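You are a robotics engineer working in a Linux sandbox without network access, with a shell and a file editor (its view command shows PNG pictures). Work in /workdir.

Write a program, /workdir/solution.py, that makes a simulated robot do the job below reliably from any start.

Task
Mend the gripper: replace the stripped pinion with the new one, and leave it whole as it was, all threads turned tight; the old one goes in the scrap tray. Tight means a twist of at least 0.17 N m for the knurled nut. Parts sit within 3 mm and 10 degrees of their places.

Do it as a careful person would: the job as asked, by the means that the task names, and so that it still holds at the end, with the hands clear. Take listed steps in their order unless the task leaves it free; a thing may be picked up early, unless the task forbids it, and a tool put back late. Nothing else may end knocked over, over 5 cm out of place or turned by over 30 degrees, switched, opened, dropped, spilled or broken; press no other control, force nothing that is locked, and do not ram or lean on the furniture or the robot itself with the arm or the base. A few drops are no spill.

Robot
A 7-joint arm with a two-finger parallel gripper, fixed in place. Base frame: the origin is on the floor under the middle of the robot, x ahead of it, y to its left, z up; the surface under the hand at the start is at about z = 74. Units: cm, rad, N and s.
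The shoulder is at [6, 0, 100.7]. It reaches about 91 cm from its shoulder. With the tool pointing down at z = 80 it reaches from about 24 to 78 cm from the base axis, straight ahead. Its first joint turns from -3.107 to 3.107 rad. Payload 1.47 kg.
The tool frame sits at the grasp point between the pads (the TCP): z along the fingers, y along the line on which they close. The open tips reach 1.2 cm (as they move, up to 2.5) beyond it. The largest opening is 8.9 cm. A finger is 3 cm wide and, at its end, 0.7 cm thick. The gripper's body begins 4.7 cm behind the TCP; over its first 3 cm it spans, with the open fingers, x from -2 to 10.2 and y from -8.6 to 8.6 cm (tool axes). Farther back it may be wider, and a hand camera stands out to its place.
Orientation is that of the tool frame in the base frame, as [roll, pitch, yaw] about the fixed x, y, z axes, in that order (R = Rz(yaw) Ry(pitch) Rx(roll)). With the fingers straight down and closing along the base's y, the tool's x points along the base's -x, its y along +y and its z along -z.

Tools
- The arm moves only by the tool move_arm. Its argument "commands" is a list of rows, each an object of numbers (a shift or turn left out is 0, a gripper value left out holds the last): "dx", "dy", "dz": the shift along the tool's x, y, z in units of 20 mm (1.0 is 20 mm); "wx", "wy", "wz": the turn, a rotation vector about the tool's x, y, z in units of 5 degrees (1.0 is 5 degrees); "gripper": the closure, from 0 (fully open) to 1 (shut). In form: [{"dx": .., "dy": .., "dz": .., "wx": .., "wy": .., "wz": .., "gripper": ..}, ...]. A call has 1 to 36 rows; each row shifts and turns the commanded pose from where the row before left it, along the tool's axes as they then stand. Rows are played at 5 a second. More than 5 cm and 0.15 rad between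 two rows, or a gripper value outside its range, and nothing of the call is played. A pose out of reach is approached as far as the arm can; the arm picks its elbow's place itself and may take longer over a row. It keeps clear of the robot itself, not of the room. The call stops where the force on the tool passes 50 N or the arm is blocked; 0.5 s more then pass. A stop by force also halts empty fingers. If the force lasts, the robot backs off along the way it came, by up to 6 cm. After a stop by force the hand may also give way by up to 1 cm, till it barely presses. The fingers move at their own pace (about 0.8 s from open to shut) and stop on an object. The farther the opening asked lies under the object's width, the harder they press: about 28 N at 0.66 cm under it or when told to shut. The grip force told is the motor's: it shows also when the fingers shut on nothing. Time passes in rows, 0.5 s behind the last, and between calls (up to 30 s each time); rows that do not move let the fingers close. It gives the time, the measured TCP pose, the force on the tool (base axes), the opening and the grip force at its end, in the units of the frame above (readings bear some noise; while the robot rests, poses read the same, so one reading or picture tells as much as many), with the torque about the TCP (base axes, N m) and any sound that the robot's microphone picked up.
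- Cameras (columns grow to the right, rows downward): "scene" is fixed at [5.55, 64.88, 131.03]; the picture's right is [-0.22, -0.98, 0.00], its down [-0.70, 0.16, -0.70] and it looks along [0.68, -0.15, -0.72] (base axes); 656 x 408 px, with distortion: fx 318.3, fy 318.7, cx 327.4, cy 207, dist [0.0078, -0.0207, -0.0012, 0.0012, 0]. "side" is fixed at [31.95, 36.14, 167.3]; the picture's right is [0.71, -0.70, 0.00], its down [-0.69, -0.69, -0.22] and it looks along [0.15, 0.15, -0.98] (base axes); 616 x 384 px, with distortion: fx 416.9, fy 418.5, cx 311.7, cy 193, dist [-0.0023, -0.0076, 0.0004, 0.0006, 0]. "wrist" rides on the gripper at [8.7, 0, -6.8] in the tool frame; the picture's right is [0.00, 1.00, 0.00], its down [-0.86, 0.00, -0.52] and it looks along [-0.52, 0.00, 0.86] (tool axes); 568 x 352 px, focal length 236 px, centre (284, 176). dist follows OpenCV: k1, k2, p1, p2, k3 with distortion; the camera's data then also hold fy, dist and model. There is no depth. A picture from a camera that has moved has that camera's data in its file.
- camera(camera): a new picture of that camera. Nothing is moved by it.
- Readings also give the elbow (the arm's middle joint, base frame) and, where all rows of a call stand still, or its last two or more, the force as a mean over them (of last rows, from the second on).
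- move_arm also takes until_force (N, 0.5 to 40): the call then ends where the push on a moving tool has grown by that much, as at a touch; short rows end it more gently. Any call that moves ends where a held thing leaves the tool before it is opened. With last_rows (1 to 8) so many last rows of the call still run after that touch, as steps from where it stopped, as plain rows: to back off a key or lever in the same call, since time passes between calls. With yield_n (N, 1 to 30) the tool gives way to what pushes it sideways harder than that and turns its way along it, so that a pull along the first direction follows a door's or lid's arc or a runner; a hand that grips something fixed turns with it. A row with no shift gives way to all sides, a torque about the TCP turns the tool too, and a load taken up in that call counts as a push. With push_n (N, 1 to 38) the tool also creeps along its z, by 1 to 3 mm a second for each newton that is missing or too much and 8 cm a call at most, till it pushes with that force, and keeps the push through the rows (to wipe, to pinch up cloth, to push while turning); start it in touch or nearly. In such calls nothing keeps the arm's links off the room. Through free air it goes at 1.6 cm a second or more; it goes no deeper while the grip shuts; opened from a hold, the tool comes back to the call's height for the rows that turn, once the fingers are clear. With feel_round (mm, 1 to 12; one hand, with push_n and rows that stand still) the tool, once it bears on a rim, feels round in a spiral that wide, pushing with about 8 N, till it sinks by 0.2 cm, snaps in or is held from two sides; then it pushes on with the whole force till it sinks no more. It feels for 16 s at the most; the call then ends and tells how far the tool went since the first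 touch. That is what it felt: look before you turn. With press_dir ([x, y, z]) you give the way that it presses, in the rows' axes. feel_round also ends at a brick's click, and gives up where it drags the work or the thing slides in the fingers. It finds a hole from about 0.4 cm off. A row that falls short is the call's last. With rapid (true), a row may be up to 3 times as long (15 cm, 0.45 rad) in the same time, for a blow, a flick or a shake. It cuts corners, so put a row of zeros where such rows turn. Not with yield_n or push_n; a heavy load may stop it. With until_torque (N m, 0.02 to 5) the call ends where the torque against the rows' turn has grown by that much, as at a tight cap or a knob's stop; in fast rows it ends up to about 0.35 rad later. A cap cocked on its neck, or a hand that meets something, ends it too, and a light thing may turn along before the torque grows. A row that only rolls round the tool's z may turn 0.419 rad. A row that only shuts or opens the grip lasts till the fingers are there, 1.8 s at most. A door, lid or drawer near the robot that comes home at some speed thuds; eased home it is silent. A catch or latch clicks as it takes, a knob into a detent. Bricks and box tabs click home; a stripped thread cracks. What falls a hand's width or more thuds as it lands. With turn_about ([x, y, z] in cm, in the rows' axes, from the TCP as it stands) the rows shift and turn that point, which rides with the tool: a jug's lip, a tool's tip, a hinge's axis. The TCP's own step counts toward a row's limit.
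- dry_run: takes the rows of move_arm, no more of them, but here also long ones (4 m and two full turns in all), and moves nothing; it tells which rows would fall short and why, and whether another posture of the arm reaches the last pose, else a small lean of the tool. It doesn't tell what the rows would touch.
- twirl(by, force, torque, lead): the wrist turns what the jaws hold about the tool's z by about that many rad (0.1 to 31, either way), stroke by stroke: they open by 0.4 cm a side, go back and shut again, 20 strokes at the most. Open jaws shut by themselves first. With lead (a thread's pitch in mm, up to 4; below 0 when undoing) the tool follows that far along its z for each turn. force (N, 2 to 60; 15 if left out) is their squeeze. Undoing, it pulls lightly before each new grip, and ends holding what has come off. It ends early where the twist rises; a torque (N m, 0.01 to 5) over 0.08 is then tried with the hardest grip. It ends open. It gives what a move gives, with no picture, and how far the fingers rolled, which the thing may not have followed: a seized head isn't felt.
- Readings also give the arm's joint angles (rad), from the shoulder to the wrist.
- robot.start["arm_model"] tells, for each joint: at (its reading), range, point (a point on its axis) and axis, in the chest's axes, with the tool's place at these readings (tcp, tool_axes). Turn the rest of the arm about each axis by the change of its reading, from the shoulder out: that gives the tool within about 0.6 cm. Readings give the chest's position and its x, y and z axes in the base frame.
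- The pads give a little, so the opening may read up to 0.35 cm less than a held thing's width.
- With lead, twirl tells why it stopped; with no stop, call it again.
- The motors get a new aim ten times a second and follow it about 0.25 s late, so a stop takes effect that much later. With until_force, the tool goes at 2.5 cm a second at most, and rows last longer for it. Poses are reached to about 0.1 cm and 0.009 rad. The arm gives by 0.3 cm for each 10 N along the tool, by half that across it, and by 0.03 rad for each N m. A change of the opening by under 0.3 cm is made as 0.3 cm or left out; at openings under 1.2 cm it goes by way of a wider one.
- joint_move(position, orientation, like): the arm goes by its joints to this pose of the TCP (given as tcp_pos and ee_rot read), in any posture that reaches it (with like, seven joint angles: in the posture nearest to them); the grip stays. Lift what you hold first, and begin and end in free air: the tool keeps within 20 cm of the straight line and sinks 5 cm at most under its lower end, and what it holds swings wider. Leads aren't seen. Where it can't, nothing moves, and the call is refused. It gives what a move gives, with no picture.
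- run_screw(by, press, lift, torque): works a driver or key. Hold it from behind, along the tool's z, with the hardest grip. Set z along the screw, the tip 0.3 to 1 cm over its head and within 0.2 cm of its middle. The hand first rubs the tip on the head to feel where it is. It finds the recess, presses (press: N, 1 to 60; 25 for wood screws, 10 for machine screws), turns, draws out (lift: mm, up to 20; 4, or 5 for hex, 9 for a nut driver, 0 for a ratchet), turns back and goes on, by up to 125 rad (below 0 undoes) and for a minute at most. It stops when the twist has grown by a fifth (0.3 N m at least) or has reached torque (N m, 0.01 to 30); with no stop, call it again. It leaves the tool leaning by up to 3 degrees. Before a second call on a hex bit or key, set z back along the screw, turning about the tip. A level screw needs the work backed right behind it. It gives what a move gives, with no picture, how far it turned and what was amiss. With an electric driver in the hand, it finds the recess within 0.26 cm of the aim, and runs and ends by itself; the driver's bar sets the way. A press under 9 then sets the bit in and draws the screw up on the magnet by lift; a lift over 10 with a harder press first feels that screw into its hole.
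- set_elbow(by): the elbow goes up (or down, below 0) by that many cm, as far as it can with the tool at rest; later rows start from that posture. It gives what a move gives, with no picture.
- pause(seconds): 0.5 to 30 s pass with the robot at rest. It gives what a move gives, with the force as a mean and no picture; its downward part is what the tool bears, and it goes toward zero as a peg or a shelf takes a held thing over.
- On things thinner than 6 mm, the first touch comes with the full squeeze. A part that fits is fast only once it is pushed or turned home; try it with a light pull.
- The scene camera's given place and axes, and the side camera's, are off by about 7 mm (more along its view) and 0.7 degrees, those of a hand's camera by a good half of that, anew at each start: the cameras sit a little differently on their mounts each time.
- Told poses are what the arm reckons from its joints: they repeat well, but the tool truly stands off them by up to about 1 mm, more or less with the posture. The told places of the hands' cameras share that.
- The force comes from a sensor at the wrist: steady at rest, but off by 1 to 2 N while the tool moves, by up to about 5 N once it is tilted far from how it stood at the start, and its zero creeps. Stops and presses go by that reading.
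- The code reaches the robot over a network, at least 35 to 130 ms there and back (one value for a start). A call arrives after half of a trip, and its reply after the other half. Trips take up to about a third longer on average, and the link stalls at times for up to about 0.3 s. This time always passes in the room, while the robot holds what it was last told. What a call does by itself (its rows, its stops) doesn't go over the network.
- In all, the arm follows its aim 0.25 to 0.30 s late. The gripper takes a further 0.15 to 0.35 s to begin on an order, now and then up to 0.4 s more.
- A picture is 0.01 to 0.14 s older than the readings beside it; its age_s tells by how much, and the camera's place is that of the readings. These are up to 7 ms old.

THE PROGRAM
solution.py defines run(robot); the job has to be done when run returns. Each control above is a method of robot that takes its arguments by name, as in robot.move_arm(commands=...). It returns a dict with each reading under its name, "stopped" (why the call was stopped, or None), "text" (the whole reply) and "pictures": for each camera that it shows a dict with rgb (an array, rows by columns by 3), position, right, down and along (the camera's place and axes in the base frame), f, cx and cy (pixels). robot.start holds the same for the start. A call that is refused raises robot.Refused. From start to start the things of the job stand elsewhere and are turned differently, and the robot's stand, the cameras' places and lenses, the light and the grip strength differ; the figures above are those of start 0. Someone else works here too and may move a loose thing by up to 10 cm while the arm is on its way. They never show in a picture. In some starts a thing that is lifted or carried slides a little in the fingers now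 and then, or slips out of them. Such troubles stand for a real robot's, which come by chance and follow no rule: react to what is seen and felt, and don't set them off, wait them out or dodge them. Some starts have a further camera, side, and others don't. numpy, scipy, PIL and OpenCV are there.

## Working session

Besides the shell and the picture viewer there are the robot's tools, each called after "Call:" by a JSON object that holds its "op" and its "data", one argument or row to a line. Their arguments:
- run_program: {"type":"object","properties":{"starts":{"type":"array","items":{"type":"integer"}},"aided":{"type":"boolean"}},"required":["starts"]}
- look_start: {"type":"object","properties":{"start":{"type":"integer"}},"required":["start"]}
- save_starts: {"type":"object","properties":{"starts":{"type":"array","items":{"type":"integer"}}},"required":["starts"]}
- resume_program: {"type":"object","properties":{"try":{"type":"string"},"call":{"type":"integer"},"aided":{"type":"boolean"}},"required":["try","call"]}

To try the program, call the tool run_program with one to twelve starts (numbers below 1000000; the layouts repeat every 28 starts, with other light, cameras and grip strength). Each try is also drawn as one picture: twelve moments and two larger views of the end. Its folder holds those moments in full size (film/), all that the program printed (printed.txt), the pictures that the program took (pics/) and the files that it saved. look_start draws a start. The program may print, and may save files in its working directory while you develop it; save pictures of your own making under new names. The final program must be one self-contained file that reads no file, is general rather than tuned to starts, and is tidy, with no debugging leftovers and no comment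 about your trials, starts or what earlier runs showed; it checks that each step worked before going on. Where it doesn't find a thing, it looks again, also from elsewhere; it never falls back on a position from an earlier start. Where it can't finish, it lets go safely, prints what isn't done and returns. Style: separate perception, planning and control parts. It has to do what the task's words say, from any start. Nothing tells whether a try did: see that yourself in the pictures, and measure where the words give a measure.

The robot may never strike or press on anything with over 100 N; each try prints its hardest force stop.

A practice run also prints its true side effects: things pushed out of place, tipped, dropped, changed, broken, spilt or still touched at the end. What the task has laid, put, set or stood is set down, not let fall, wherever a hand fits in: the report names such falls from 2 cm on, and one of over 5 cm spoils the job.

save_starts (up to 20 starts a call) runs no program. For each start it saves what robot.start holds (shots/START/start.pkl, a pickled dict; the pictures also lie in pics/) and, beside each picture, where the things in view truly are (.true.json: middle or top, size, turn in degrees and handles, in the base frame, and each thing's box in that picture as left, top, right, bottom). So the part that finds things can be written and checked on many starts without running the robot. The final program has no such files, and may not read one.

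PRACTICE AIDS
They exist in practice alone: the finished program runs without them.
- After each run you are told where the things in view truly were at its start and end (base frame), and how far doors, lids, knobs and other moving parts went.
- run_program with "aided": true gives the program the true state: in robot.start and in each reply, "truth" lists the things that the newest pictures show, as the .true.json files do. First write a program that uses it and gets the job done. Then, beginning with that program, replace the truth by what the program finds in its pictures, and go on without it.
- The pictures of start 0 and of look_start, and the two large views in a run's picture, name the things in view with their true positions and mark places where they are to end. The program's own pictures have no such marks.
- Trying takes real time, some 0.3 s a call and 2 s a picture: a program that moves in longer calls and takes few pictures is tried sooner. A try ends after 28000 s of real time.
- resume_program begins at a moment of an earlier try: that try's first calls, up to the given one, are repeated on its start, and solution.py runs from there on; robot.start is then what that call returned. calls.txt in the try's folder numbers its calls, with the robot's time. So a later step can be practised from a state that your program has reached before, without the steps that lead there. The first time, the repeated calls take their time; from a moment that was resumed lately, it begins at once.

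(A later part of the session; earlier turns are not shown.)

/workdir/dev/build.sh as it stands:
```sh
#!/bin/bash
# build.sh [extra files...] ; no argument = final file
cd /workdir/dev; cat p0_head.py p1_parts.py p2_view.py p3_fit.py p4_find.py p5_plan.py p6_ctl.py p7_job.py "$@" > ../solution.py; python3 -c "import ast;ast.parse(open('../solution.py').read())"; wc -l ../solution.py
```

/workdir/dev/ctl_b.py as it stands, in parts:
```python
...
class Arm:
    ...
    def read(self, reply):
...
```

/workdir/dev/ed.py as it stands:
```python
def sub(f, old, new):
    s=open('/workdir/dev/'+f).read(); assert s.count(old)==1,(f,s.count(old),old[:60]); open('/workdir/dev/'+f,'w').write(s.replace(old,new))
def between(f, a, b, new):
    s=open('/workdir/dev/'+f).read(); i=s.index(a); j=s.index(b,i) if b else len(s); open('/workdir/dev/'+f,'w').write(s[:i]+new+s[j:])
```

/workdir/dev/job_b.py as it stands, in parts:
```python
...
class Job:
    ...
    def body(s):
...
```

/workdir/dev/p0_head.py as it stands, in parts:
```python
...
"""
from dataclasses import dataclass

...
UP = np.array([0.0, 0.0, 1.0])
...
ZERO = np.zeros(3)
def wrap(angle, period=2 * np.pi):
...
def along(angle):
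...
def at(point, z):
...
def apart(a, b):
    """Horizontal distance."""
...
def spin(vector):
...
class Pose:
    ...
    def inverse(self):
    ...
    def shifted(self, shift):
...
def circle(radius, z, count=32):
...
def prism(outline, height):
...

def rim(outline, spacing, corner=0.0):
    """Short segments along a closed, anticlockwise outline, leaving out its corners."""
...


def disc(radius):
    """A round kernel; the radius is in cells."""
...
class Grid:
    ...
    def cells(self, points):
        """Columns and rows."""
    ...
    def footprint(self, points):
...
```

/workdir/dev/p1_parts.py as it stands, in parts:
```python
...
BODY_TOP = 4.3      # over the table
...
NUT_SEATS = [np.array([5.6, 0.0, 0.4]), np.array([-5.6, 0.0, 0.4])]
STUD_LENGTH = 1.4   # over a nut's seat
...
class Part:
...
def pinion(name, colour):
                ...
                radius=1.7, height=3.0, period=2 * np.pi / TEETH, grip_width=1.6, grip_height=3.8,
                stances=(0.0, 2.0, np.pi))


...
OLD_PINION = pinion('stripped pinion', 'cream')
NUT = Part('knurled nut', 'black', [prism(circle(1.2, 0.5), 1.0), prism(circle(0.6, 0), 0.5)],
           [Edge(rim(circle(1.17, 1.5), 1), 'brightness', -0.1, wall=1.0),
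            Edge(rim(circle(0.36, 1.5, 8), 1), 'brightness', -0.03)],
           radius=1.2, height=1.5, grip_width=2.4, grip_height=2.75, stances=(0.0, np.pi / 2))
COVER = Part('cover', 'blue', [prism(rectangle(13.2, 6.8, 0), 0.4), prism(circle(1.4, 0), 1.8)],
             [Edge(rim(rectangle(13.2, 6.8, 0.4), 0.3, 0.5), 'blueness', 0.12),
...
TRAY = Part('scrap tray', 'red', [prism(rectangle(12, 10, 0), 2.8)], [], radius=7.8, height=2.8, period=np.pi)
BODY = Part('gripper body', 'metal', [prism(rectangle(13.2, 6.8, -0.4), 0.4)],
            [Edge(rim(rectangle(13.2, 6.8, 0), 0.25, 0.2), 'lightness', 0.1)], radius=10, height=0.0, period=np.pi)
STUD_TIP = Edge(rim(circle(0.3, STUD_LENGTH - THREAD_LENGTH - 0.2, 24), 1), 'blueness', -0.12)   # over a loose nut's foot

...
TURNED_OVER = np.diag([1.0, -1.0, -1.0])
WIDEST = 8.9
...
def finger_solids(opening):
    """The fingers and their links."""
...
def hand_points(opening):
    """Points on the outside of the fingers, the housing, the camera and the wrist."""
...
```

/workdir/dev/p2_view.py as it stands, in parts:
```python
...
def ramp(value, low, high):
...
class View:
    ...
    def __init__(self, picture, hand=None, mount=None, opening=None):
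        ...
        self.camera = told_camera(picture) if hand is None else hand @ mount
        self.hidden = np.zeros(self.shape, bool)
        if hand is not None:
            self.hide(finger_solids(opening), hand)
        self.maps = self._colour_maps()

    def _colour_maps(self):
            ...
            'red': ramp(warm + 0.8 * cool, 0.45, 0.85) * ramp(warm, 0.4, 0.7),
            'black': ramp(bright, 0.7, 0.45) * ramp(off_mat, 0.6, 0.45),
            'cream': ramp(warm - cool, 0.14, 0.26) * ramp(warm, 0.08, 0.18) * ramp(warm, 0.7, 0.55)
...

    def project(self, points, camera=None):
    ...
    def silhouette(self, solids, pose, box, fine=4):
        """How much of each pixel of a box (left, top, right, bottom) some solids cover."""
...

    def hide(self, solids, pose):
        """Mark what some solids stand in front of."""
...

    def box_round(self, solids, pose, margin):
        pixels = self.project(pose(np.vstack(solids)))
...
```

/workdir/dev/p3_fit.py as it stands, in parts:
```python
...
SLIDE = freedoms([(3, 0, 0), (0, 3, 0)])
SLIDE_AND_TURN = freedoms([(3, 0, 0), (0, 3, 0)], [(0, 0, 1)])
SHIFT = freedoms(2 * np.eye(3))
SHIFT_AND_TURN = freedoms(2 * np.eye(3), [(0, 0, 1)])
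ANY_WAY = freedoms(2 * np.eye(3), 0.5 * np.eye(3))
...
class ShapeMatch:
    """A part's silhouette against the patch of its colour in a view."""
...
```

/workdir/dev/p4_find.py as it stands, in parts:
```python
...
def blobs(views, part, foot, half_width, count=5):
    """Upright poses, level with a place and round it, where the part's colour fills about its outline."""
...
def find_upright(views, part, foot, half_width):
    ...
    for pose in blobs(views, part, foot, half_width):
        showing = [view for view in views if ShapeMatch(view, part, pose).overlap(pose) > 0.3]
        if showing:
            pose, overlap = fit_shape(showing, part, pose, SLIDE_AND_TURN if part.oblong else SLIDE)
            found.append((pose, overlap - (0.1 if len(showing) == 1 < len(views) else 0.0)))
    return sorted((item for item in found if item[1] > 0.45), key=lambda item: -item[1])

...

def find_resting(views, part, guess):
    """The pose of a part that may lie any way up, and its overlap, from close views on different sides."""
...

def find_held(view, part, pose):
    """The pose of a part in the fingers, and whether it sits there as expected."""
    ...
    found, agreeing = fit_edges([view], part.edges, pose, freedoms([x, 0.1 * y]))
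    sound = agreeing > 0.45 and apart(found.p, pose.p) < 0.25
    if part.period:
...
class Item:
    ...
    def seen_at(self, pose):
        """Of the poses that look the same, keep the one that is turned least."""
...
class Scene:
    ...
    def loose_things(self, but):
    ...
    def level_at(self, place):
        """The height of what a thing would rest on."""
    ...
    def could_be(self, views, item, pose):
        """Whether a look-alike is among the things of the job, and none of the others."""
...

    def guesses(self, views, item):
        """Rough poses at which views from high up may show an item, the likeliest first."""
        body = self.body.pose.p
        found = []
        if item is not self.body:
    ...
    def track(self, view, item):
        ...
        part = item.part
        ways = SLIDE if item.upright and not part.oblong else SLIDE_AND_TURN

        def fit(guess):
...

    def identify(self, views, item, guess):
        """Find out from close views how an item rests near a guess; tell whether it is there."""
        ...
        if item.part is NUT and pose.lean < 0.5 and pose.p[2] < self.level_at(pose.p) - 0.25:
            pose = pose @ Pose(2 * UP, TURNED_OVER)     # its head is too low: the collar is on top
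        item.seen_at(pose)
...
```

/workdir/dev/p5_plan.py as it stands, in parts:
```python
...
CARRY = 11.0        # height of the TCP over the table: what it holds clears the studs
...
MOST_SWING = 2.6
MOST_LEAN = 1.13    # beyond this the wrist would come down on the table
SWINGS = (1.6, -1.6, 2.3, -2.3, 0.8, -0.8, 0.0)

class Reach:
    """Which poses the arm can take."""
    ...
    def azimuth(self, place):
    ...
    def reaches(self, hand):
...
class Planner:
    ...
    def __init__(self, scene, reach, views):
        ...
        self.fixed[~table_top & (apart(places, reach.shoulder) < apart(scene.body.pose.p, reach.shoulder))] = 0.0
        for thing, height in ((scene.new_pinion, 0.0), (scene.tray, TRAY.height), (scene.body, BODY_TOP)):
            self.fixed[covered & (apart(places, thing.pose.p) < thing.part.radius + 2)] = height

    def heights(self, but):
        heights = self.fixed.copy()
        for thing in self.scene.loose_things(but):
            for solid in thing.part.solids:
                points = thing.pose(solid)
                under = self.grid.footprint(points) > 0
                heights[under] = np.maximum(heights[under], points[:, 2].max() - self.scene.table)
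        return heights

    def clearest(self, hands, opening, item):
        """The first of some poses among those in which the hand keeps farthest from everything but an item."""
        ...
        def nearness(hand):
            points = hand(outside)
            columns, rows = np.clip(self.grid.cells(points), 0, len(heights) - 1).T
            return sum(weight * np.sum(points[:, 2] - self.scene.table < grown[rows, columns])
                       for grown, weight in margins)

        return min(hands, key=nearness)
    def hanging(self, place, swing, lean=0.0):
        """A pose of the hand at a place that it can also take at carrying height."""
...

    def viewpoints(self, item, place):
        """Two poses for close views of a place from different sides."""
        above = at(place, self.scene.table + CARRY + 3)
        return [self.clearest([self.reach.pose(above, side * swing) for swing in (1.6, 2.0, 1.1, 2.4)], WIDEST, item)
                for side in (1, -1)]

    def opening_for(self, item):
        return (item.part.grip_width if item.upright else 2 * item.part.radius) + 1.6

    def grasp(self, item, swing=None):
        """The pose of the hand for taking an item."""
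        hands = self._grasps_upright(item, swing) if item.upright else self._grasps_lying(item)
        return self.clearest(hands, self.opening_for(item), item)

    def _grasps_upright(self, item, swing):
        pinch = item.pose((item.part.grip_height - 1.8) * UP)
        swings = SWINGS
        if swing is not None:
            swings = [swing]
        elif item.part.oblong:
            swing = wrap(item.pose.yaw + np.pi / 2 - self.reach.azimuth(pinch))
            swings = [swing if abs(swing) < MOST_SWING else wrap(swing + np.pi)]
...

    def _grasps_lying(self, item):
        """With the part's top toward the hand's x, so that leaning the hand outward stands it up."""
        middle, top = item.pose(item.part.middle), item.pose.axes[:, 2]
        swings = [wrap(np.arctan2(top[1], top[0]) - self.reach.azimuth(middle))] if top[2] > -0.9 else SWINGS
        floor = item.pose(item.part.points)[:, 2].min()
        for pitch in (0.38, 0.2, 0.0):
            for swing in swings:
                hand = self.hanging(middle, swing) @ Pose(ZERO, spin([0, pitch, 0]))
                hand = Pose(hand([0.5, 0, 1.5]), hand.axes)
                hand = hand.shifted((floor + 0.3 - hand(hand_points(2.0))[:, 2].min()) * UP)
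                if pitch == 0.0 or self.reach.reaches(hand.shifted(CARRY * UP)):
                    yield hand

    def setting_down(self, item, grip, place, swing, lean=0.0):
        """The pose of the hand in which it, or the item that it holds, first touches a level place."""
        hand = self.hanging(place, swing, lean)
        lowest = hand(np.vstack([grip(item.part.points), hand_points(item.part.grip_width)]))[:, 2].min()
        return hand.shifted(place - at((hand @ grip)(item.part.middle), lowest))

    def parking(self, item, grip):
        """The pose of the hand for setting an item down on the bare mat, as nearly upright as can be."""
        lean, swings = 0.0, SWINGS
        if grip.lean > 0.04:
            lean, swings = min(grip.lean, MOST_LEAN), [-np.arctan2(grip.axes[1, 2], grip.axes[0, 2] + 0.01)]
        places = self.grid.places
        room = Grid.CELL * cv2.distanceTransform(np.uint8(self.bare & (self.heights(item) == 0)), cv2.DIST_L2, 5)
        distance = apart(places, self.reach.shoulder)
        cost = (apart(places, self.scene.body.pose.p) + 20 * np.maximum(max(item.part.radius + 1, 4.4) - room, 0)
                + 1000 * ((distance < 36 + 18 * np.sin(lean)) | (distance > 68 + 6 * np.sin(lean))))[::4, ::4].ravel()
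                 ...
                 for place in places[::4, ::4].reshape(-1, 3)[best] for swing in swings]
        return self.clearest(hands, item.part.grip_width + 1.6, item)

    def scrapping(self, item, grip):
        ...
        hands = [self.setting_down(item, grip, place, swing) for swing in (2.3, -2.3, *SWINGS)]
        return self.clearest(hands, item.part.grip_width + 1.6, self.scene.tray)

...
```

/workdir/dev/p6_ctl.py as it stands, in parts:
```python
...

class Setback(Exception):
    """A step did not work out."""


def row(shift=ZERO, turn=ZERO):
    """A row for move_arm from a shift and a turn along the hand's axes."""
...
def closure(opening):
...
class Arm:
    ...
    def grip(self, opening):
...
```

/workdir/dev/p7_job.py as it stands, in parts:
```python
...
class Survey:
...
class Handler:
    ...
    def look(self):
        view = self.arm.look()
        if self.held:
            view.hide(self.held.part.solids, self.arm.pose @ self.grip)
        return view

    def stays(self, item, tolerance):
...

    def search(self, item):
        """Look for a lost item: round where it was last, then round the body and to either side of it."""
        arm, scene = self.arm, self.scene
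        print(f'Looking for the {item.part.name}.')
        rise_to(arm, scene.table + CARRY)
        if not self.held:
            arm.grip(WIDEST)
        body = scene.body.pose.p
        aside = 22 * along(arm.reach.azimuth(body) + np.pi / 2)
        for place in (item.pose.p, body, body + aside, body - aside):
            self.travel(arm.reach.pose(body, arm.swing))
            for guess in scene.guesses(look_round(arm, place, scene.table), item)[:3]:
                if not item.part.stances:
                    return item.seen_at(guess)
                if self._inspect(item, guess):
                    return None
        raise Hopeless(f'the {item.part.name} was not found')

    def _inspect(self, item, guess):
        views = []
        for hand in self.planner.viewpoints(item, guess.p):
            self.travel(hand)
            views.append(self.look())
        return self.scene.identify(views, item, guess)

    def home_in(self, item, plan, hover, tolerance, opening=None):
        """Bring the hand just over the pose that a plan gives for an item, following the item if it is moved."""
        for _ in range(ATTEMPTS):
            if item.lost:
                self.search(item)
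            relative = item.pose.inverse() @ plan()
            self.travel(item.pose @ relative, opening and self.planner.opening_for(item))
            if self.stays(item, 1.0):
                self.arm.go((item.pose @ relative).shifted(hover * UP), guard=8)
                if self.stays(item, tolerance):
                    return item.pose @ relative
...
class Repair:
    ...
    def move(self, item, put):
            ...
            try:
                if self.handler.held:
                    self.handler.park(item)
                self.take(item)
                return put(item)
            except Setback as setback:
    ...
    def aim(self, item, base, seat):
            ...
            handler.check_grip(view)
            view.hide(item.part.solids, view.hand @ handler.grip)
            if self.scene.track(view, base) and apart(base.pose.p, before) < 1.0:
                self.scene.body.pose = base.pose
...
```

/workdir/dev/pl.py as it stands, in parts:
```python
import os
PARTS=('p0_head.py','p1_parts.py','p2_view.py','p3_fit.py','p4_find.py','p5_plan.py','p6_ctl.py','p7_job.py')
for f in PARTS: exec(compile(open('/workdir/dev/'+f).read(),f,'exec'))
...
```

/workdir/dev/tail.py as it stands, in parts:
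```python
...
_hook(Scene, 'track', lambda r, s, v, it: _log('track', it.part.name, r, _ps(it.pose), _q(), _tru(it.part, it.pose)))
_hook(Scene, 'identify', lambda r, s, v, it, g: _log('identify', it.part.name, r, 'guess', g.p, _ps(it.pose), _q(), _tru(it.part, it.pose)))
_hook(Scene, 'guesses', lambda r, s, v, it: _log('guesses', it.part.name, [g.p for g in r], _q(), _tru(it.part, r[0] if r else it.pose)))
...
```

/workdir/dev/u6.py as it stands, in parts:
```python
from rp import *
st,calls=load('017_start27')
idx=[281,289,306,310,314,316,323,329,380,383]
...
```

View /tmp/a.png

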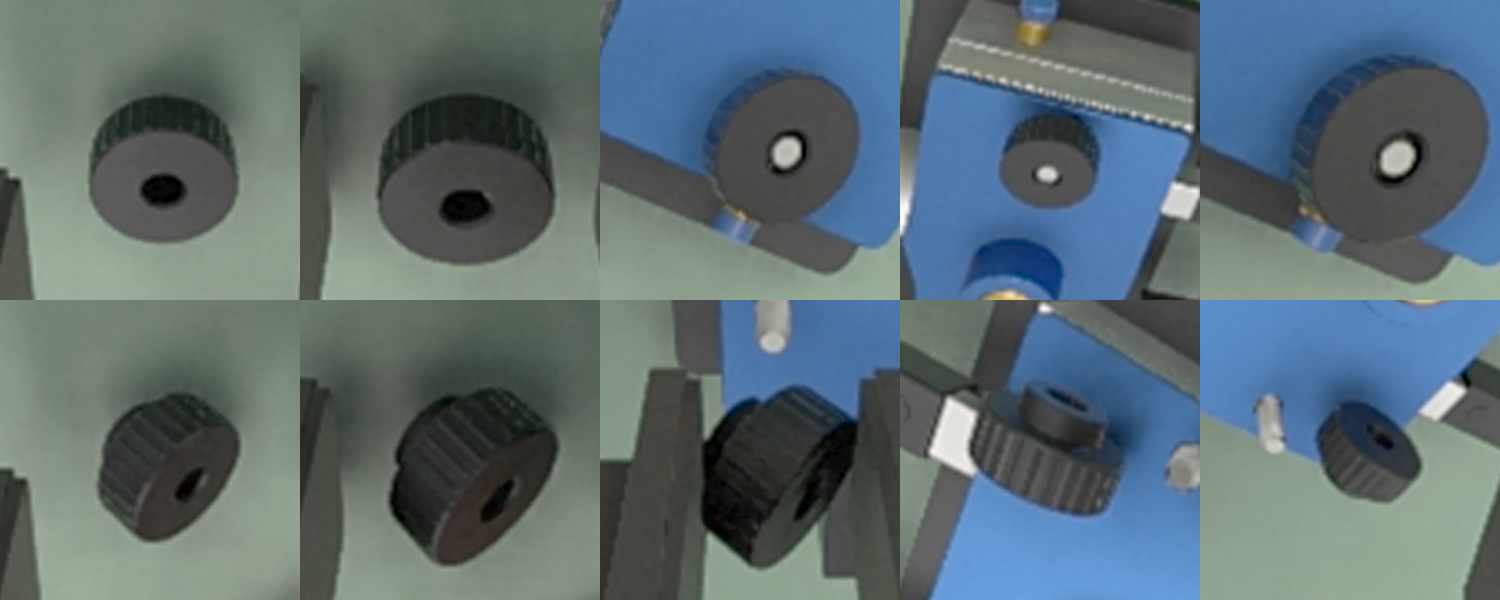

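```bash
cd /workdir/dev && cat > qs.py <<'E'
import re,glob,sys,numpy as np
A={}
for f in sorted(sum([glob.glob(f'/workdir/runs/{r}_start*/log.txt') for r in sys.argv[1:]],[])):
    for l in open(f):
        m=re.match(r'\[(\d+) \d+\] (track|held) ([a-z ]+?) (True|False) (?:d \[.*?\] )?\[(.*?)\] yaw \S+ lean (\S+) (.*?)(\||$)',l)
        if m:
            z=float(m[5].split()[2]); t=re.search(r'tilt (\d+)',l); bad=t and int(t[1])>6
            key=(m[2],m[3],'' if m[2]=='held' else 'low' if z<75.5 else 'high','TILTED' if bad else '')
            A.setdefault(key,[]).append((m[7].split(),f.split('/')[3],m[1],m[4]))
for k,v in sorted(A.items()):
    q=np.array([float(x[0][0][1:]) for x in v]); o=np.argsort(q)[:3]
    print(k,len(v),np.percentile(q,[0,5,50,100]).round(2),[(v[i][1][4:],v[i][2],' '.join(v[i][0][:2])) for i in o], 'second', min([float(x[0][1][1:]) for x in v if len(x[0])>1] or [0]) if k[0]=='held' else '')
E
python3 qs.py 014 016 017; cd ../runs; for s in 016_start18 017_start25 017_start3 017_start7 017_start10; do echo $s; grep -B4 -A16 'Trying' $s/log.txt | grep -v 'move_arm 16 ' | cut -c1-200 | sed -n '2,5p'; grep -m1 identify $s/log.txt | cut -c1-250; done
```

```text
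('held', 'cover', '', '') 25 [0.74 0.88 0.96 0.98] [('start24', '184', 'e0.74'), ('start8', '239', 'e0.88'), ('start19', '180', 'e0.90')] second 0
('held', 'knurled nut', '', '') 49 [0.76 0.83 0.93 1.  ] [('start1', '202', 'e0.76'), ('start24', '265', 'e0.79'), ('start4', '260', 'e0.82')] second 0
('held', 'knurled nut', '', 'TILTED') 1 [0.46 0.46 0.46 0.46] [('start27', '329', 'e0.46')] second 0
('held', 'new pinion', '', '') 25 [0.68 0.7  0.92 1.  ] [('start1', '153', 'e0.68 s0.95'), ('start0', '165', 'e0.69 s0.93'), ('start24', '156', 'e0.73 s0.95')] second 0.92
('track', 'cover', 'high', '') 248 [0.62 0.67 0.89 0.96] [('start15', '289', 'e0.62 e0.81'), ('start11', '218', 'e0.62 e0.87'), ('start27', '244', 'e0.67 e0.86')] second 
('track', 'cover', 'low', '') 103 [0.92 0.98 1.   1.  ] [('start14', '171', 'e0.92'), ('start22', '179', 'e0.92'), ('start11', '182', 'e0.94')] second 
('track', 'gripper body', 'high', '') 75 [0.65 0.77 0.82 0.88] [('start18', '211', 'e0.65'), ('start1', '178', 'e0.70'), ('start19', '180', 'e0.73')] second 
('track', 'knurled nut', 'high', '') 395 [0.53 0.62 0.85 1.  ] [('start15', '320', 'e0.53 s0.67'), ('start27', '276', 'e0.57 s0.67'), ('start2', '274', 'e0.57 s0.71')] second 
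('track', 'knurled nut', 'low', '') 214 [0.   0.88 1.   1.  ] [('start14', '233', 'e0.00 s0.89'), ('start2', '279', 'e0.00 s0.76'), ('start22', '253', 'e0.00 s0.80')] second 
('track', 'knurled nut', 'low', 'TILTED') 3 [0.42 0.44 0.6  0.62] [('start27', '323', 'e0.42 s0.64'), ('start27', '316', 'e0.60'), ('start27', '314', 'e0.62')] second 
('track', 'new pinion', 'high', '') 25 [0.62 0.72 0.84 0.88] [('start24', '168', 'e0.62'), ('start22', '168', 'e0.72'), ('start1', '159', 'e0.72')] second 
('track', 'new pinion', 'high', 'TILTED') 3 [0.84 0.84 0.87 0.89] [('start3', '184', 's0.84'), ('start3', '177', 's0.87'), ('start3', '175', 's0.89')] second 
('track', 'new pinion', 'low', '') 109 [0.   0.66 0.94 1.  ] [('start8', '173', 'e0.00 s0.91'), ('start27', '174', 'e0.00 s0.76'), ('start3', '193', 'e0.25 s0.82')] second 
('track', 'scrap tray', 'low', '') 78 [0.73 0.76 0.92 0.98] [('start8', '147', 's0.73 s0.72'), ('start21', '136', 's0.75'), ('start19', '147', 's0.75 s0.75')] second 
('track', 'stripped pinion', 'high', '') 75 [0.59 0.68 0.75 0.88] [('start0', '130', 'e0.59 s0.79'), ('start14', '120', 'e0.66'), ('start19', '122', 'e0.66')] second 
('track', 'stripped pinion', 'low', '') 24 [0.72 0.78 0.84 0.91] [('start13', '137', 'e0.72'), ('start20', '142', 'e0.78'), ('start11', '144', 'e0.78')] second 
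016_start18
[150 326]     move_arm 1  [40.89, 28.52, 77.87] q7 -1.447 F [-0.2, 0.1, 0.2] T 0.0 w 1.59    
[151 329]     move_arm 13 {'until_force': 8} [40.85, 28.55, 80.29] q7 -1.484 F [-0.2, 0.0, -0.8] T 0.0 w 1.59    
[152 330]     move_arm 3  [40.86, 28.55, 85.07] q7 -1.548 F [-0.1, 0.1, 0.0] T 0.0 w 0.0  stopped in row 3: the held thing left the tool; the commande  
[152 330] PRINT Trying again: stopped in row 3: the held thing left the tool; the commanded pose is now the measured one.
[170 368] identify new pinion True guess [44.14 30.39 74.  ] [44.19 30.35 74.04] yaw -0.0 lean 0.0 s0.88 s0.70 s0.70 s0.68 s0.70 s0.67 s0.70 s0.70 s0.68 s0.85 e0.97 | true-est [ 0.01 -0.05 -0.04] yaw -75.0 tilt 0
017_start25
[161 337] track new pinion True [40.29 31.   74.02] yaw 0.0 lean 0.0 e0.75 | true-est [ 0.01  0.   -0.02] yaw 146.0 tilt 0
[162 338]     move_arm 1  [40.28, 30.98, 77.8] q7 -1.429 F [-0.1, -0.4, 0.9] T 0.01 w 1.55    
[163 341]     move_arm 13 {'until_force': 8} [40.3, 30.99, 80.25] q7 -1.464 F [0.2, -0.3, 1.0] T -0.01 w 0.0  stopped in row 13: the held thing left the tool; the command  
[163 341] PRINT Trying again: the new pinion slipped out of the fingers.
[182 382] identify new pinion True guess [39.9  30.65 74.02] [39.91 30.66 74.05] yaw -0.0 lean 0.0 s0.88 s0.70 s0.71 s0.69 s0.69 s0.70 s0.71 s0.70 s0.68 s0.84 e1.00 | true-est [-0.01 -0.06 -0.05] yaw 149.0 tilt 0
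017_start3
[151 316]     move_arm 1  [50.67, 34.31, 77.83] q7 -1.641 F [0.0, -0.3, 0.3] T 0.01 w 1.55    
[152 319]     move_arm 13 {'until_force': 8} [50.64, 34.27, 80.31] q7 -1.635 F [-0.1, -0.3, -0.7] T 0.01 w 1.55    
[153 320]     move_arm 3  [50.69, 34.29, 85.05] q7 -1.627 F [-0.1, -0.2, 0.2] T 0.01 w 0.0  stopped in row 3: the held thing left the tool; the commande  
[153 320] PRINT Trying again: stopped in row 3: the held thing left the tool; the commanded pose is now the measured one.
[171 359] identify new pinion True guess [49.89 33.75 74.02] [49.08 33.09 75.82] yaw 26.6 lean 109.7 s0.71 s0.91 s0.91 s0.91 s0.70 s0.70 s0.71 s0.71 s0.71 s0.68 s0.93 | true-est [ 0.   -0.05 -0.02] yaw -46.0 tilt 115
017_start7
[57 127]     move_arm 2  [50.8, 30.39, 85.11] q7 -1.829 F [0.1, 0.4, -0.5] T 0.0 w 2.4    
[58 128]     move_arm 6  [50.93, 44.73, 85.14] q7 -2.065 F [0.0, 0.3, -0.6] T 0.0 w 2.4    
[59 131]     move_arm 14 {'until_force': 6} [50.89, 44.74, 80.21] q7 -2.051 F [0.0, 0.2, 0.0] T 0.0 w 0.0  stopped in row 11: the held thing left the tool; the command  
[59 131] PRINT Trying again: stopped in row 11: the held thing left the tool; the commanded pose is now the measured one.
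[77 168] identify knurled nut True guess [51.38 44.92 74.11] [51.4  44.88 74.18] yaw 176.7 lean 0.0 s0.93 s0.80 s0.80 s0.80 s0.77 s0.77 s0.78 s0.77 s0.77 e1.00 | true-est [ 0.1  -0.08 -0.23] yaw 151.0 tilt 0
017_start10
[169 348]     move_arm 1  [26.13, 42.96, 77.13] q7 -1.382 F [0.1, 0.3, 0.0] T -0.02 w 2.8    
[170 351]     move_arm 13 {'until_force': 8} [26.09, 43.03, 79.58] q7 -1.424 F [0.2, 0.4, -0.8] T -0.02 w 2.8    
[171 352]     move_arm 3  [26.12, 43.06, 85.04] q7 -1.522 F [0.2, 0.6, 0.3] T -0.02 w 0.0  stopped in row 3: the held thing left the tool; the commande  
[171 352] PRINT Trying again: stopped in row 3: the held thing left the tool; the commanded pose is now the measured one.
[189 389] identify cover True guess [26.34 43.35 73.98] [26.32 43.35 73.98] yaw 69.2 lean 0.1 s0.96 s0.96 e1.00 | true-est [-0.02  0.05  0.02] yaw 69.0 tilt 0
```

```bash
cd /workdir/dev && cat > u7.py <<'E'
from rp import *
import pl
V=[]
_lk=Arm.look
def lk(a): v=_lk(a); V.append((a.robot.i,v)); return v
Arm.look=lk
R=[]
_st=Repair.steps
def stp(s): R.append(s); R.append(s.scene.body.pose); return _st(s)
Repair.steps=stp
pl.print=lambda *a:None
st,calls=load('017_start26'); run(Fake(st,calls)); body=R[1]
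def ortho(v,z,k=22):
    x,y=np.meshgrid(np.arange(-11*k,11*k)/k,-np.arange(-12*k,8*k)/k*-1*-1)
    x,y=np.meshgrid(np.arange(-11*k,11*k)/k,np.arange(11*k,-11*k,-1)/k)
    px=v.project(body(np.dstack([x,y,0*x+z]))).astype(np.float32)
    im=cv2.remap(np.clip((v.rgb/255)**0.7*255,0,255).astype(np.uint8),px,None,cv2.INTER_CUBIC)
    for a in range(-10,11,2):
        for b in range(-10,11,2): cv2.circle(im,(int((a+11)*k),int((11-b)*k)),1 if a or b else 3,(255,0,0),-1)
    return im
print([(i,v.hand.p.round(0).tolist()) for i,v in V if apart(v.hand.p,body.p)<3])
W=dict(V); ks=sorted(W); c=[i for i,v in V if apart(v.hand.p,body.p)<3 and v.hand.p[2]>84]
mid=[i for i in c if 110<i<190]
ims=[ortho(W[ks[3]],-3.7),ortho(W[ks[4]],-3.7),ortho(W[ks[5]],-3.7),ortho(W[ks[4]],-1),ortho(W[mid[0]],0),ortho(W[mid[1]],0)]
cv2.imwrite('/tmp/a.png',np.vstack([np.hstack(ims[:3]),np.hstack(ims[3:])])[...,::-1])
print([t for t in st['truth'] if 'body' in t['name']])
E
python3 u7.py
```

```text
[(9, [31.0, 59.0, 92.0]), (11, [31.0, 59.0, 92.0]), (13, [31.0, 59.0, 92.0]), (15, [31.0, 59.0, 85.0]), (17, [31.0, 59.0, 85.0]), (19, [31.0, 60.0, 85.0]), (21, [31.0, 59.0, 85.0]), (110, [31.0, 60.0, 85.0]), (112, [31.0, 59.0, 84.0]), (115, [31.0, 59.0, 81.0]), (129, [31.0, 60.0, 85.0]), (131, [31.0, 59.0, 83.0]), (136, [31.0, 59.0, 81.0]), (171, [31.0, 60.0, 85.0]), (181, [31.0, 60.0, 85.0]), (195, [31.0, 60.0, 85.0]), (203, [31.0, 60.0, 85.0])]
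[{'name': 'gripper body', 'centre': [29.0, 59.0, 77.0], 'size': [16.0, 14.2, 6.1], 'yaw': -75.0, 'tilt': 0, 'foot_top_z': [74.0, 80.1]}]
```

View /tmp/a.png

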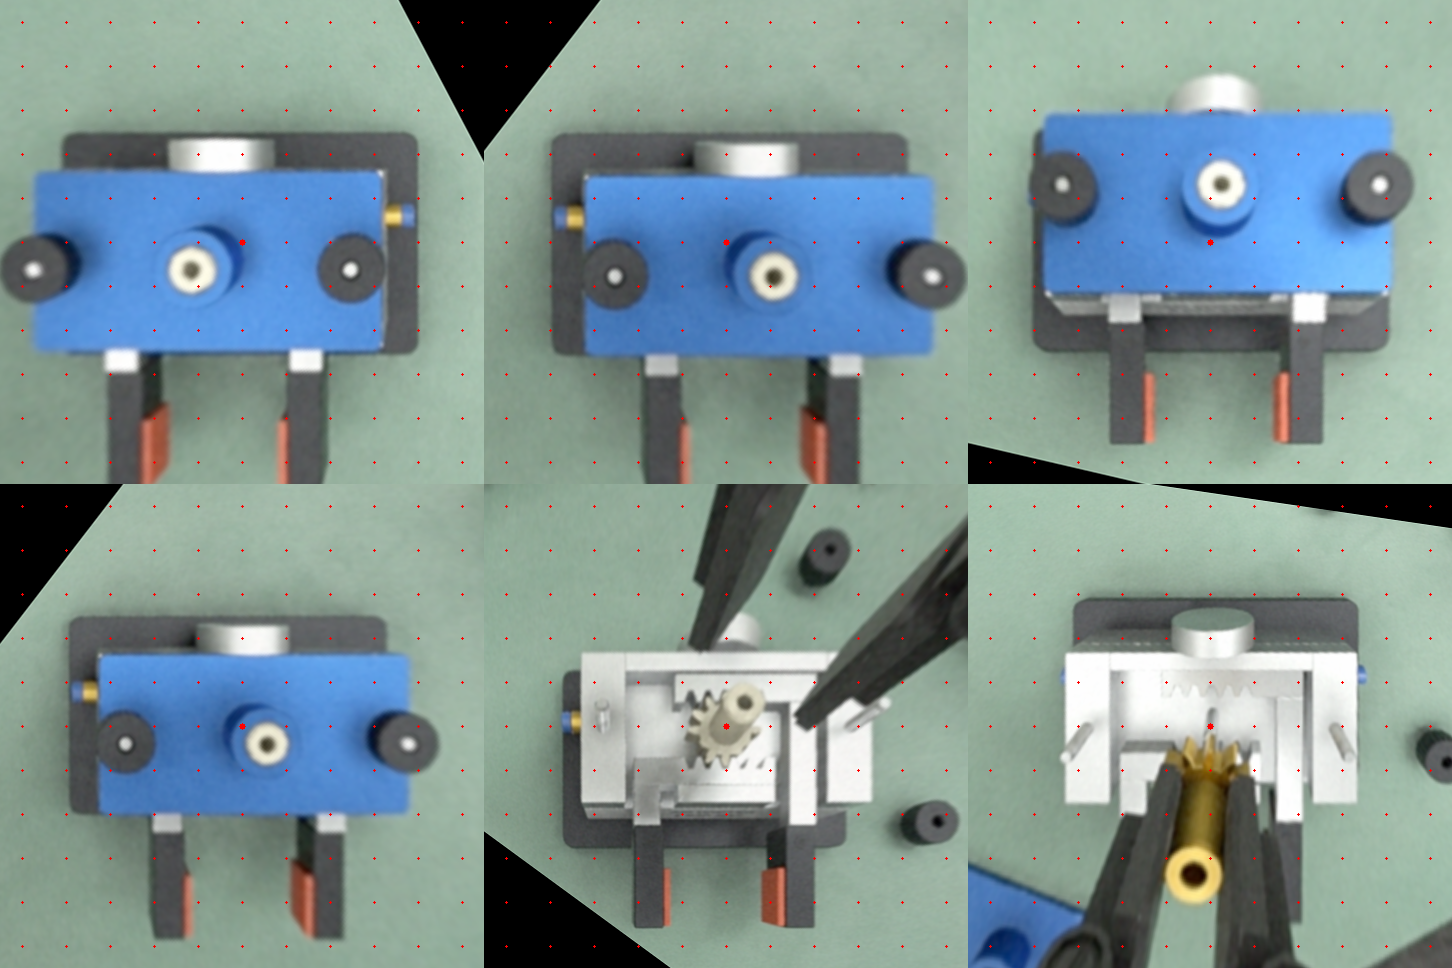

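```bash
cd /workdir/dev && mkdir -p v1 && cp p?_*.py v1/ && python3 - <<'E'
from ed import *
# ---- geometry / parts
sub('p0_head.py','''def rim(outline''','''def block(xs, ys, zs):
    return np.array([[x, y, z] for x in xs for y in ys for z in zs], float)


def rim(outline''')
sub('p1_parts.py',"stances=(0.0, 2.0, np.pi))","stances=(0.0, np.pi / 2, 2.0, np.pi))")
sub('p1_parts.py',"prism(circle(0.6, 0), 0.5)]","prism(circle(0.65, 0), 0.5)]")
sub('p1_parts.py',"stances=(0.0, np.pi / 2))\nCOVER","stances=(0.0, 0.75, np.pi / 2))\nCOVER")
sub('p1_parts.py',"STUD_TIP =","""HOUSING = block((-6.6, 6.6), (-3.4, 3.4), (-3.7, 0))
BASE_PLATE = block((-8, 8), (-5, 5), (-BODY_TOP, -3.7))
JAWS = [block((side * 2.6, side * 4.4), (-9.2, -3.4), (-3.5, -0.1)) for side in (1, -1)]
FITTINGS = [block((-2, 2), (3.4, 4.8), (-3.7, 0)), block((-7.9, 7.9), (1.2, 2.2), (-2.6, -1.6)),
            *(prism(circle(0.3, 0, 8) + seat, STUD_LENGTH) for seat in NUT_SEATS)]
STUD_TIP =""")
# ---- view
sub('p0_head.py',"from dataclasses","from copy import copy\nfrom dataclasses")
sub('p2_view.py','''        self.hidden = np.zeros(self.shape, bool)
        if hand is not None:
            self.hide(finger_solids(opening), hand)
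''','''        self.hidden = np.zeros(self.shape, bool) if hand is None else self.covered(finger_solids(opening), hand)
''')
between('p2_view.py','    def hide(self','    def box_round','''    def covered(self, solids, pose, margin=2):
        """The pixels of some solids, and those within a margin of them."""
        inside = self.silhouette(solids, pose, np.array([0, 0, *self.shape[::-1]]), fine=1)
        return cv2.dilate(inside, disc(margin)) > 0

    def without(self, pixels):
        view = copy(self)
        view.hidden = self.hidden | pixels
        return view

''')
sub('p2_view.py',"""ramp(bright, 0.7, 0.45) * ramp(off_mat, 0.6, 0.45)""","""ramp(bright, 0.7, 0.45) * ramp(np.ptp(self.rgb, axis=2) / level, 0.45, 0.3)""")
sub('p7_job.py','''        if self.held:
            view.hide(self.held.part.solids, self.arm.pose @ self.grip)
        return view
''','''        return self.past_held(view) if self.held else view

    def past_held(self, view):
        return view.without(view.covered(self.held.part.solids, view.hand @ self.grip))
''')
sub('p7_job.py','''            view.hide(item.part.solids, view.hand @ handler.grip)
''','''            view = handler.past_held(view)
''')
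# ---- finding
between('p4_find.py','def find_resting','def find_held','''def showing(views, part, pose):
    return [view for view in views if ShapeMatch(view, part, pose).overlap(pose) > 0.3]


def find_resting(views, part, guess):
    """The pose of a part that may lie any way up, and its overlap, from close views on different sides."""
    trials = []
    for lean in part.stances:
        for yaw in np.arange(8) * np.pi / 4 if 0 < lean < np.pi else [guess.yaw]:
            axes = spin(yaw * UP) @ spin([0, lean, 0])
            start = Pose(guess(part.middle) - axes @ part.middle, axes)
            trials.append(fit_shape(views, part, start, SHIFT_AND_TURN, blurs=(4, 1.5)))
    pose, overlap = max(trials, key=lambda trial: trial[1])
    if part.oblong or pose.lean > 0.1:
        pose, overlap = fit_shape(views, part, pose, ANY_WAY)
    if part.oblong or pose.lean < 0.1:
        sharper, agreeing = fit_edges(views, part.edges, pose, ANY_WAY if part.oblong else SHIFT)
        pose = sharper if agreeing > 0.45 else pose
    return pose, overlap


''')
sub('p4_find.py','''        showing = [view for view in views if ShapeMatch(view, part, pose).overlap(pose) > 0.3]
        if showing:
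            pose, overlap = fit_shape(showing, part, pose, SLIDE_AND_TURN if part.oblong else SLIDE)
            found.append((pose, overlap - (0.1 if len(showing) == 1 < len(views) else 0.0)))
''','''        useful = showing(views, part, pose)
        if useful:
            pose, overlap = fit_shape(useful, part, pose, SLIDE_AND_TURN if part.oblong else SLIDE)
            found.append((pose, overlap - (0.1 if len(useful) == 1 < len(views) else 0.0)))
''')
sub('p4_find.py',"sound = agreeing > 0.45 and","sound = agreeing > (0.5 if part.period else 0.65) and")
sub('p4_find.py','''    def guesses(self, views, item):
        """Rough poses at which views from high up may show an item, the likeliest first."""
        body = self.body.pose.p
''','''    def screened(self, view, item, place=None):
        """A view without what looks like an item, and without the housing if that stands before a place."""
        body = self.body.pose
        housing = view.covered([HOUSING], body, margin=0)
        if item.part is NUT:
            view = view.without(view.covered([BASE_PLATE], body) & ~housing | view.covered(JAWS, body))
            for twin in self.loose_things(item):
                if twin.part is NUT:
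                    view = view.without(view.covered(NUT.solids, twin.pose))
        if place is not None:
            spot, camera = body.inverse()([place, view.camera.p])
            beyond = np.abs(spot[:2]) - HOUSING.max(0)[:2]
            wall = beyond.argmax()
            if spot[2] < 0 < beyond[wall] and camera[wall] * np.sign(spot[wall]) < HOUSING.max(0)[wall]:
                view = view.without(housing)
        return view

    def guesses(self, views, item):
        """Rough poses at which views from high up may show an item, the likeliest first."""
        views = [self.screened(view, item) for view in views]
        body = self.body.pose.p
''')
sub('p4_find.py','''        ways = SLIDE if item.upright''','''        view = self.screened(view, item, item.pose(part.middle))
        ways = SLIDE if item.upright''')
between('p4_find.py','    def identify(self',None,'''    def identify(self, views, item, place):
        """Find out from close views whether an item is near a place, and how it rests there."""
        part = item.part
        fits = []
        for level in self.table + np.array([0.2, 2.6, 5.0]):
            for guess in blobs([self.screened(view, item) for view in views], part, at(place, level), 14, count=3):
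                useful = showing([self.screened(view, item, guess(part.middle)) for view in views], part, guess)
                if len(useful) > 1 and self.could_be(views, item, guess):
                    fits.append((*fit_shape(useful, part, guess, SHIFT_AND_TURN, blurs=(4,)), useful))
        for guess, _, useful in sorted(fits, key=lambda fit: -fit[1] - 0.1 * len(fit[2]))[:2]:
            pose, overlap = find_resting(useful, part, guess)
            if overlap > 0.65 and -1 < pose(part.points)[:, 2].min() - self.table < 8:
                item.seen_at(self._settled(part, pose))
                return True
        return False

    def _settled(self, part, pose):
        """A measured pose, corrected by what the part must rest on."""
        over_level = pose.p[2] - self.level_at(pose.p)
        if pose.lean < 0.1 and abs(over_level) < 0.27:
            return pose.shifted(-over_level * UP)
        if pose.lean < 0.5 and part is NUT and -0.8 < over_level < 0:
            return pose @ Pose(1.5 * UP + 0.5 * UP, TURNED_OVER)    # its head is too low: the collar is on top
        return pose
''')
sub('p4_find.py',"Pose(1.5 * UP + 0.5 * UP, TURNED_OVER)","Pose(2 * UP, TURNED_OVER)")
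# ---- planning
sub('p5_plan.py','''        for thing, height in ((scene.new_pinion, 0.0), (scene.tray, TRAY.height), (scene.body, BODY_TOP)):
            self.fixed[covered & (apart(places, thing.pose.p) < thing.part.radius + 2)] = height

    def heights(self, but):
        heights = self.fixed.copy()
        for thing in self.scene.loose_things(but):
            for solid in thing.part.solids:
                points = thing.pose(solid)
                under = self.grid.footprint(points) > 0
                heights[under] = np.maximum(heights[under], points[:, 2].max() - self.scene.table)
        return heights
''','''        for thing in (scene.new_pinion, scene.tray, scene.body):
            self.fixed[apart(places, thing.pose.p) < thing.part.radius + 2] = 0.0

    def heights(self, but):
        scene, heights = self.scene, self.fixed.copy()
        solids = [scene.body.pose(solid) for solid in (HOUSING, BASE_PLATE, *JAWS, *FITTINGS)]
        for thing in scene.loose_things(but):
            solids += [thing.pose(solid) for solid in (TRAY_WALLS if thing is scene.tray else thing.part.solids)]
        for points in solids:
            under = self.grid.footprint(points) > 0
            heights[under] = np.maximum(heights[under], points[:, 2].max() - scene.table)
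        return heights

    def _depths(self, points, heights):
        """How far some points lie under the map."""
        columns, rows = np.clip(self.grid.cells(points), 0, len(heights) - 1).T
        return heights[rows, columns] + self.scene.table - points[:, 2]
''')
sub('p5_plan.py','''            points = hand(outside)
            columns, rows = np.clip(self.grid.cells(points), 0, len(heights) - 1).T
            return sum(weight * np.sum(points[:, 2] - self.scene.table < grown[rows, columns])
                       for grown, weight in margins)
''','''            return sum(weight * np.sum(self._depths(hand(outside), grown) > 0) for grown, weight in margins)
''')
sub('p1_parts.py',"BODY = Part(","""TRAY_WALLS = [block(xs, ys, (0, TRAY.height)) for side in (1, -1)
              for xs, ys in (((-6, 6), (side * 4.4, side * 5)), ((side * 5.4, side * 6), (-5, 5)))]
BODY = Part(""")
sub('p5_plan.py','''(1.6, 2.0, 1.1, 2.4)], WIDEST, item)
                for side in (1, -1)]''','''options], WIDEST, item)
                for side, options in ((1, (2.1, 2.5, 1.6)), (1, (0.0, 0.7, -0.7, 1.2, -1.2)), (-1, (2.1, 2.5, 1.6)))]''')
between('p5_plan.py','    def viewpoints','    def opening_for','''    def viewpoints(self, item, place):
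        """Three poses for close views of a place from different sides."""
        above = at(place, self.scene.table + CARRY + 1)
        return [self.clearest([self.reach.pose(above, swing) for swing in swings], WIDEST, item)
                for swings in ((2.1, 2.5, 1.6), (0.0, 0.7, -0.7, 1.2, -1.2), (-2.1, -2.5, -1.6))]

''')
between('p5_plan.py','    def grasp(self','    def _grasps_upright','''    def grasp(self, item, swing=None):
        """The pose of the hand for taking an item."""
        opening, heights = self.opening_for(item), self.heights(item)
        usual = self._grasps_upright(item, swing) if item.upright else self._grasps_lying(item)
        for hands in (usual, self._grasps_cramped(item)):
            lifts = [(hand, self._depths(hand(hand_points(opening)), heights).max() + 0.15) for hand in hands]
            free = [hand.shifted(max(lift, 0) * UP) for hand, lift in lifts if lift < 0.7 or swing is not None]
            if free:
                return self.clearest(free, opening, item)
        raise Setback(f'there is no room for the fingers round the {item.part.name}')

''')
between('p5_plan.py','    def _grasps_lying','    def setting_down','''    def _grasps_lying(self, item):
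        """With the part's top toward the hand's x, so that leaning the hand outward stands it up."""
        top = item.pose.axes[:, 2]
        swings = [wrap(np.arctan2(top[1], top[0]) - self.reach.azimuth(item.pose.p))] if top[2] > -0.9 else SWINGS
        for pitch in (0.38, 0.2, 0.0):
            for swing in swings:
                hand = self._astride(item, swing, pitch, 0.5)
                if abs(swing) < MOST_SWING and (pitch == 0.0 or self.reach.reaches(hand.shifted(CARRY * UP))):
                    yield hand

    def _grasps_cramped(self, item):
        """Any grasp that gets a part out of a tight place."""
        top = item.pose.axes[:, 2]
        first = np.arctan2(top[1], top[0]) if abs(top[2]) < 0.9 else self.scene.body.pose.yaw
        turns = np.arange(4) * np.pi / 2 if abs(top[2]) < 0.9 else np.arange(16) * np.pi / 8
        for offset in (0.0, 0.6, -0.6, 1.1, -1.1):
            for swing in wrap(first + turns - self.reach.azimuth(item.pose.p)):
                if abs(swing) < MOST_SWING:
                    yield self._astride(item, swing, 0.0, offset)

    def _astride(self, item, swing, pitch, offset):
        """The fingers on either side of a part, their tips just over what it rests on."""
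        hand = self.hanging(item.pose(item.part.middle), swing) @ Pose(ZERO, spin([0, pitch, 0]))
        hand = Pose(hand([offset, 0, 1.5]), hand.axes)
        floor = item.pose((item.part.grip_height - 2.75) * UP)[2] if item.upright else item.pose(item.part.points)[:, 2].min()
        return hand.shifted((floor + 0.3 - hand(hand_points(2.0))[:, 2].min()) * UP)

''')
sub('p5_plan.py','''        lean, swings = 0.0, SWINGS
        if grip.lean > 0.04:
            lean, swings = min(grip.lean, MOST_LEAN), [-np.arctan2(grip.axes[1, 2], grip.axes[0, 2] + 0.01)]
''','''        lean, swings = min(grip.lean, MOST_LEAN), [-np.arctan2(grip.axes[1, 2], grip.axes[0, 2] + 0.01)]
        if lean < 0.04 or lean > 0.5 and abs(swings[0]) > 0.5:
            lean, swings = 0.0, SWINGS
''')
sub('p5_plan.py',"return self.clearest(hands, item.part.grip_width + 1.6, self.scene.tray)","return self.clearest(hands, item.part.grip_width + 1.6, item)")
sub('p6_ctl.py','''class Setback(Exception):
    """A step did not work out."""


''','')
sub('p5_plan.py','''class Reach:''','''class Setback(Exception):
    """A step did not work out."""


class Reach:''')
# ---- job
between('p7_job.py','    def search(self','    def home_in','''    def search(self, item):
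        """Look for a lost item: close to where it was last, then from high up round the body and beside it."""
        arm, scene = self.arm, self.scene
        print(f'Looking for the {item.part.name}.')
        rise_to(arm, scene.table + CARRY)
        if not self.held:
            arm.grip(WIDEST)
        if item.part.stances and self._inspect(item, item.pose.p):
            return
        body = scene.body.pose.p
        aside = 22 * along(arm.reach.azimuth(body) + np.pi / 2)
        for place in (item.pose.p, body, body + aside, body - aside):
            self.travel(arm.reach.pose(body, arm.swing))
            for guess in scene.guesses(look_round(arm, place, scene.table), item)[:3]:
                if not item.part.stances:
                    item.seen_at(guess)
                if not item.part.stances or self._inspect(item, guess.p):
                    return
        raise Hopeless(f'the {item.part.name} was not found')

    def _inspect(self, item, place):
        """Look closely round a place; if the item is off to one side, look at it again there."""
        for _ in range(2):
            views = []
            for hand in self.planner.viewpoints(item, place)[::1 if self.arm.swing > 0 else -1]:
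                self.travel(hand)
                views.append(self.look())
            if not self.scene.identify(views, item, place):
                return False
            if apart(item.pose.p, place) < 5:
                break
            place = item.pose.p
        return True

''')
sub('p7_job.py','''                if self.handler.held:
                    self.handler.park(item)
                self.take''','''                if self.handler.held:
                    self.handler.park(item)
                    item.lost = True
                self.take''')
s=open('tail.py').read()
s=s.replace("'guess', g.p,","'place', g,"); open('tail.py','w').write(s)
E
cat > u8.py <<'E'
from rp import *
import pl,sys,time
# identify on recorded views of dropped parts
def replay_to(run_,n):
    import importlib.util
    st,calls=load(run_); L=open(f'/workdir/runs/{run_}/log.txt').read()
    m=re.findall(r'calibrate \[(.*?)\]',L); return st,calls
_T=[]
_o=pl.fit_shape
def fs(*a,**k): r=_o(*a,**k); _T.append(round(r[1],2)); return r
pl.fit_shape=fs
def scene_of(run_):
    st,calls=load(run_); arm=Arm(Fake(st,calls)); scene,views=Survey(arm).carry_out(); return arm,scene,calls
for run_,idx,name in (('017_start27',[306,310],'nut'),('017_start27',[381,383],'nut'),('017_start3',[167,171],'pin'),('017_start7',[73,77],'nut')):
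    arm,scene,calls=scene_of(run_); idx=[next(j for j in range(i-1,i+3) if calls[j-1][0]=='camera') for i in idx]
    vs=views_of(run_,idx,arm.mount); item=scene.new_pinion if name=='pin' else scene.nuts[1 if '27' in run_ else 0]
    t0=time.time(); _T.clear(); r=scene.identify(vs,item,vs[-1].hand.p)
    print(run_,idx,r,item.pose(item.part.height/2*UP),np.degrees(item.pose.lean).round(),_T,round(time.time()-t0,1))
    print('   ',[(t['centre'],t['tilt']) for t in calls[idx[-1]-1][2]['truth'] if t['name']==('pinion' if name=='pin' else 'knurled nut')])
E
python3 u8.py
```

```text
017_start27 [306, 310] True [40.778 46.188 74.85 ] 43.0 [0.88, 0.43, 0.42, 0.51, 0.46, 0.48, 0.46, 0.44, 0.88, 0.89, 0.89, 0.89, 0.82, 0.85, 0.85, 0.85, 0.85, 0.77, 0.77, 0.77, 0.77, 0.77, 0.77, 0.77, 0.77, 0.89] 0.5
    [([40.8, 46.2, 75.0], 43), ([39.0, 53.5, 79.4], 0)]
017_start27 [381, 383] True [31.401 61.208 79.948] 94.0 [0.72, 0.76, 0.83, 0.78, 0.78, 0.78, 0.8, 0.83, 0.83, 0.83, 0.86, 0.74, 0.81, 0.81, 0.82, 0.73, 0.86, 0.86, 0.86] 0.5
    [([31.4, 61.1, 79.9], 90), ([39.0, 53.5, 79.4], 0)]
017_start3 [167, 171] True [50.198 33.956 75.305] 109.0 [0.71, 0.71, 0.71, 0.78, 0.78, 0.78, 0.75, 0.75, 0.75, 0.75, 0.75, 0.91, 0.91, 0.91, 0.7, 0.7, 0.71, 0.71, 0.71, 0.68, 0.93] 0.7
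    [([50.2, 33.9, 75.3], 115)]
017_start7 [73, 77] True [51.396 44.877 74.864] 0.0 [0.93, 0.35, 0.93, 0.9, 0.85, 0.93, 0.93, 0.93, 0.92, 0.92, 0.92, 0.81, 0.8, 0.81, 0.78, 0.78, 0.79, 0.78, 0.78] 0.4
    [([42.3, 37.5, 79.4], 0), ([51.5, 44.8, 74.7], 0)]
```

```bash
cd /workdir/dev && cat > x2.py <<'E'

# ---- forced drops (development only)
_D = dict(rng=None, h=None, count=None, only=None, p=0.85)
_hinit = Handler.__init__
def _hi(s, *a): _hinit(s, *a); _D['h'] = s; _D['rng'] = np.random.default_rng(int(abs(s.scene.body.pose.p[0]) * 1e4) + SALT)
Handler.__init__ = _hi
_move = Repair.move
def _mv(s, item, put):
    rng = _D['rng']; _D['count'] = int(rng.integers(0, 4)) if rng.random() < _D['p'] else None
    _move(s, item, put); _D['count'] = None
Repair.move = _mv
_play0 = Arm._play
def _pl(s, rows, **o):
    h = _D['h']
    if h and h.held and _D['count'] is not None and len(rows) > 1 and 'push_n' not in o:
        _D['count'] -= 1
        if _D['count'] < 0:
            rng = _D['rng']; _D['count'] = None; k = int(rng.integers(len(rows) // 2, len(rows))) + 1
            _play0(s, rows[:k], **o)
            big = s.pose.p[2] > 84.5 and not h.held.part.oblong
            t = rng.normal(0, 0.17 if big else 0.025, 3).clip(-0.24, 0.24); w = s.opening
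            _play0(s, [row(turn=t / 3)] * 3 + [closure(w + 1.2), row(), row()] + [row(turn=-t / 3)] * 3 + [row(1.5 * UP), row(), closure(0)])
            L = [(x['centre'], x['tilt']) for x in s.robot.camera(camera='wrist').get('truth', []) if x['name'] == _NAMES.get(h.held.part.name, h.held.part.name)]
            _log('DROP', h.held.part.name, 'from', s.pose.p, 'body-local', [(h.scene.body.pose.inverse()(c).round(1).tolist(), t) for c, t in L])
            return 'forced drop'
    return _play0(s, rows, **o)
Arm._play = _pl
_print0 = print
def print(*a):
    if a[0].startswith(('Looking', 'Also', 'felt')) or 'forced' in a[0] or 'slipped' in a[0]: _log('PRINT', *a)
    else: _print0(*a)
SALT = 0
E
./build.sh tail.py x2.py
```

```text
1554 ../solution.py
```

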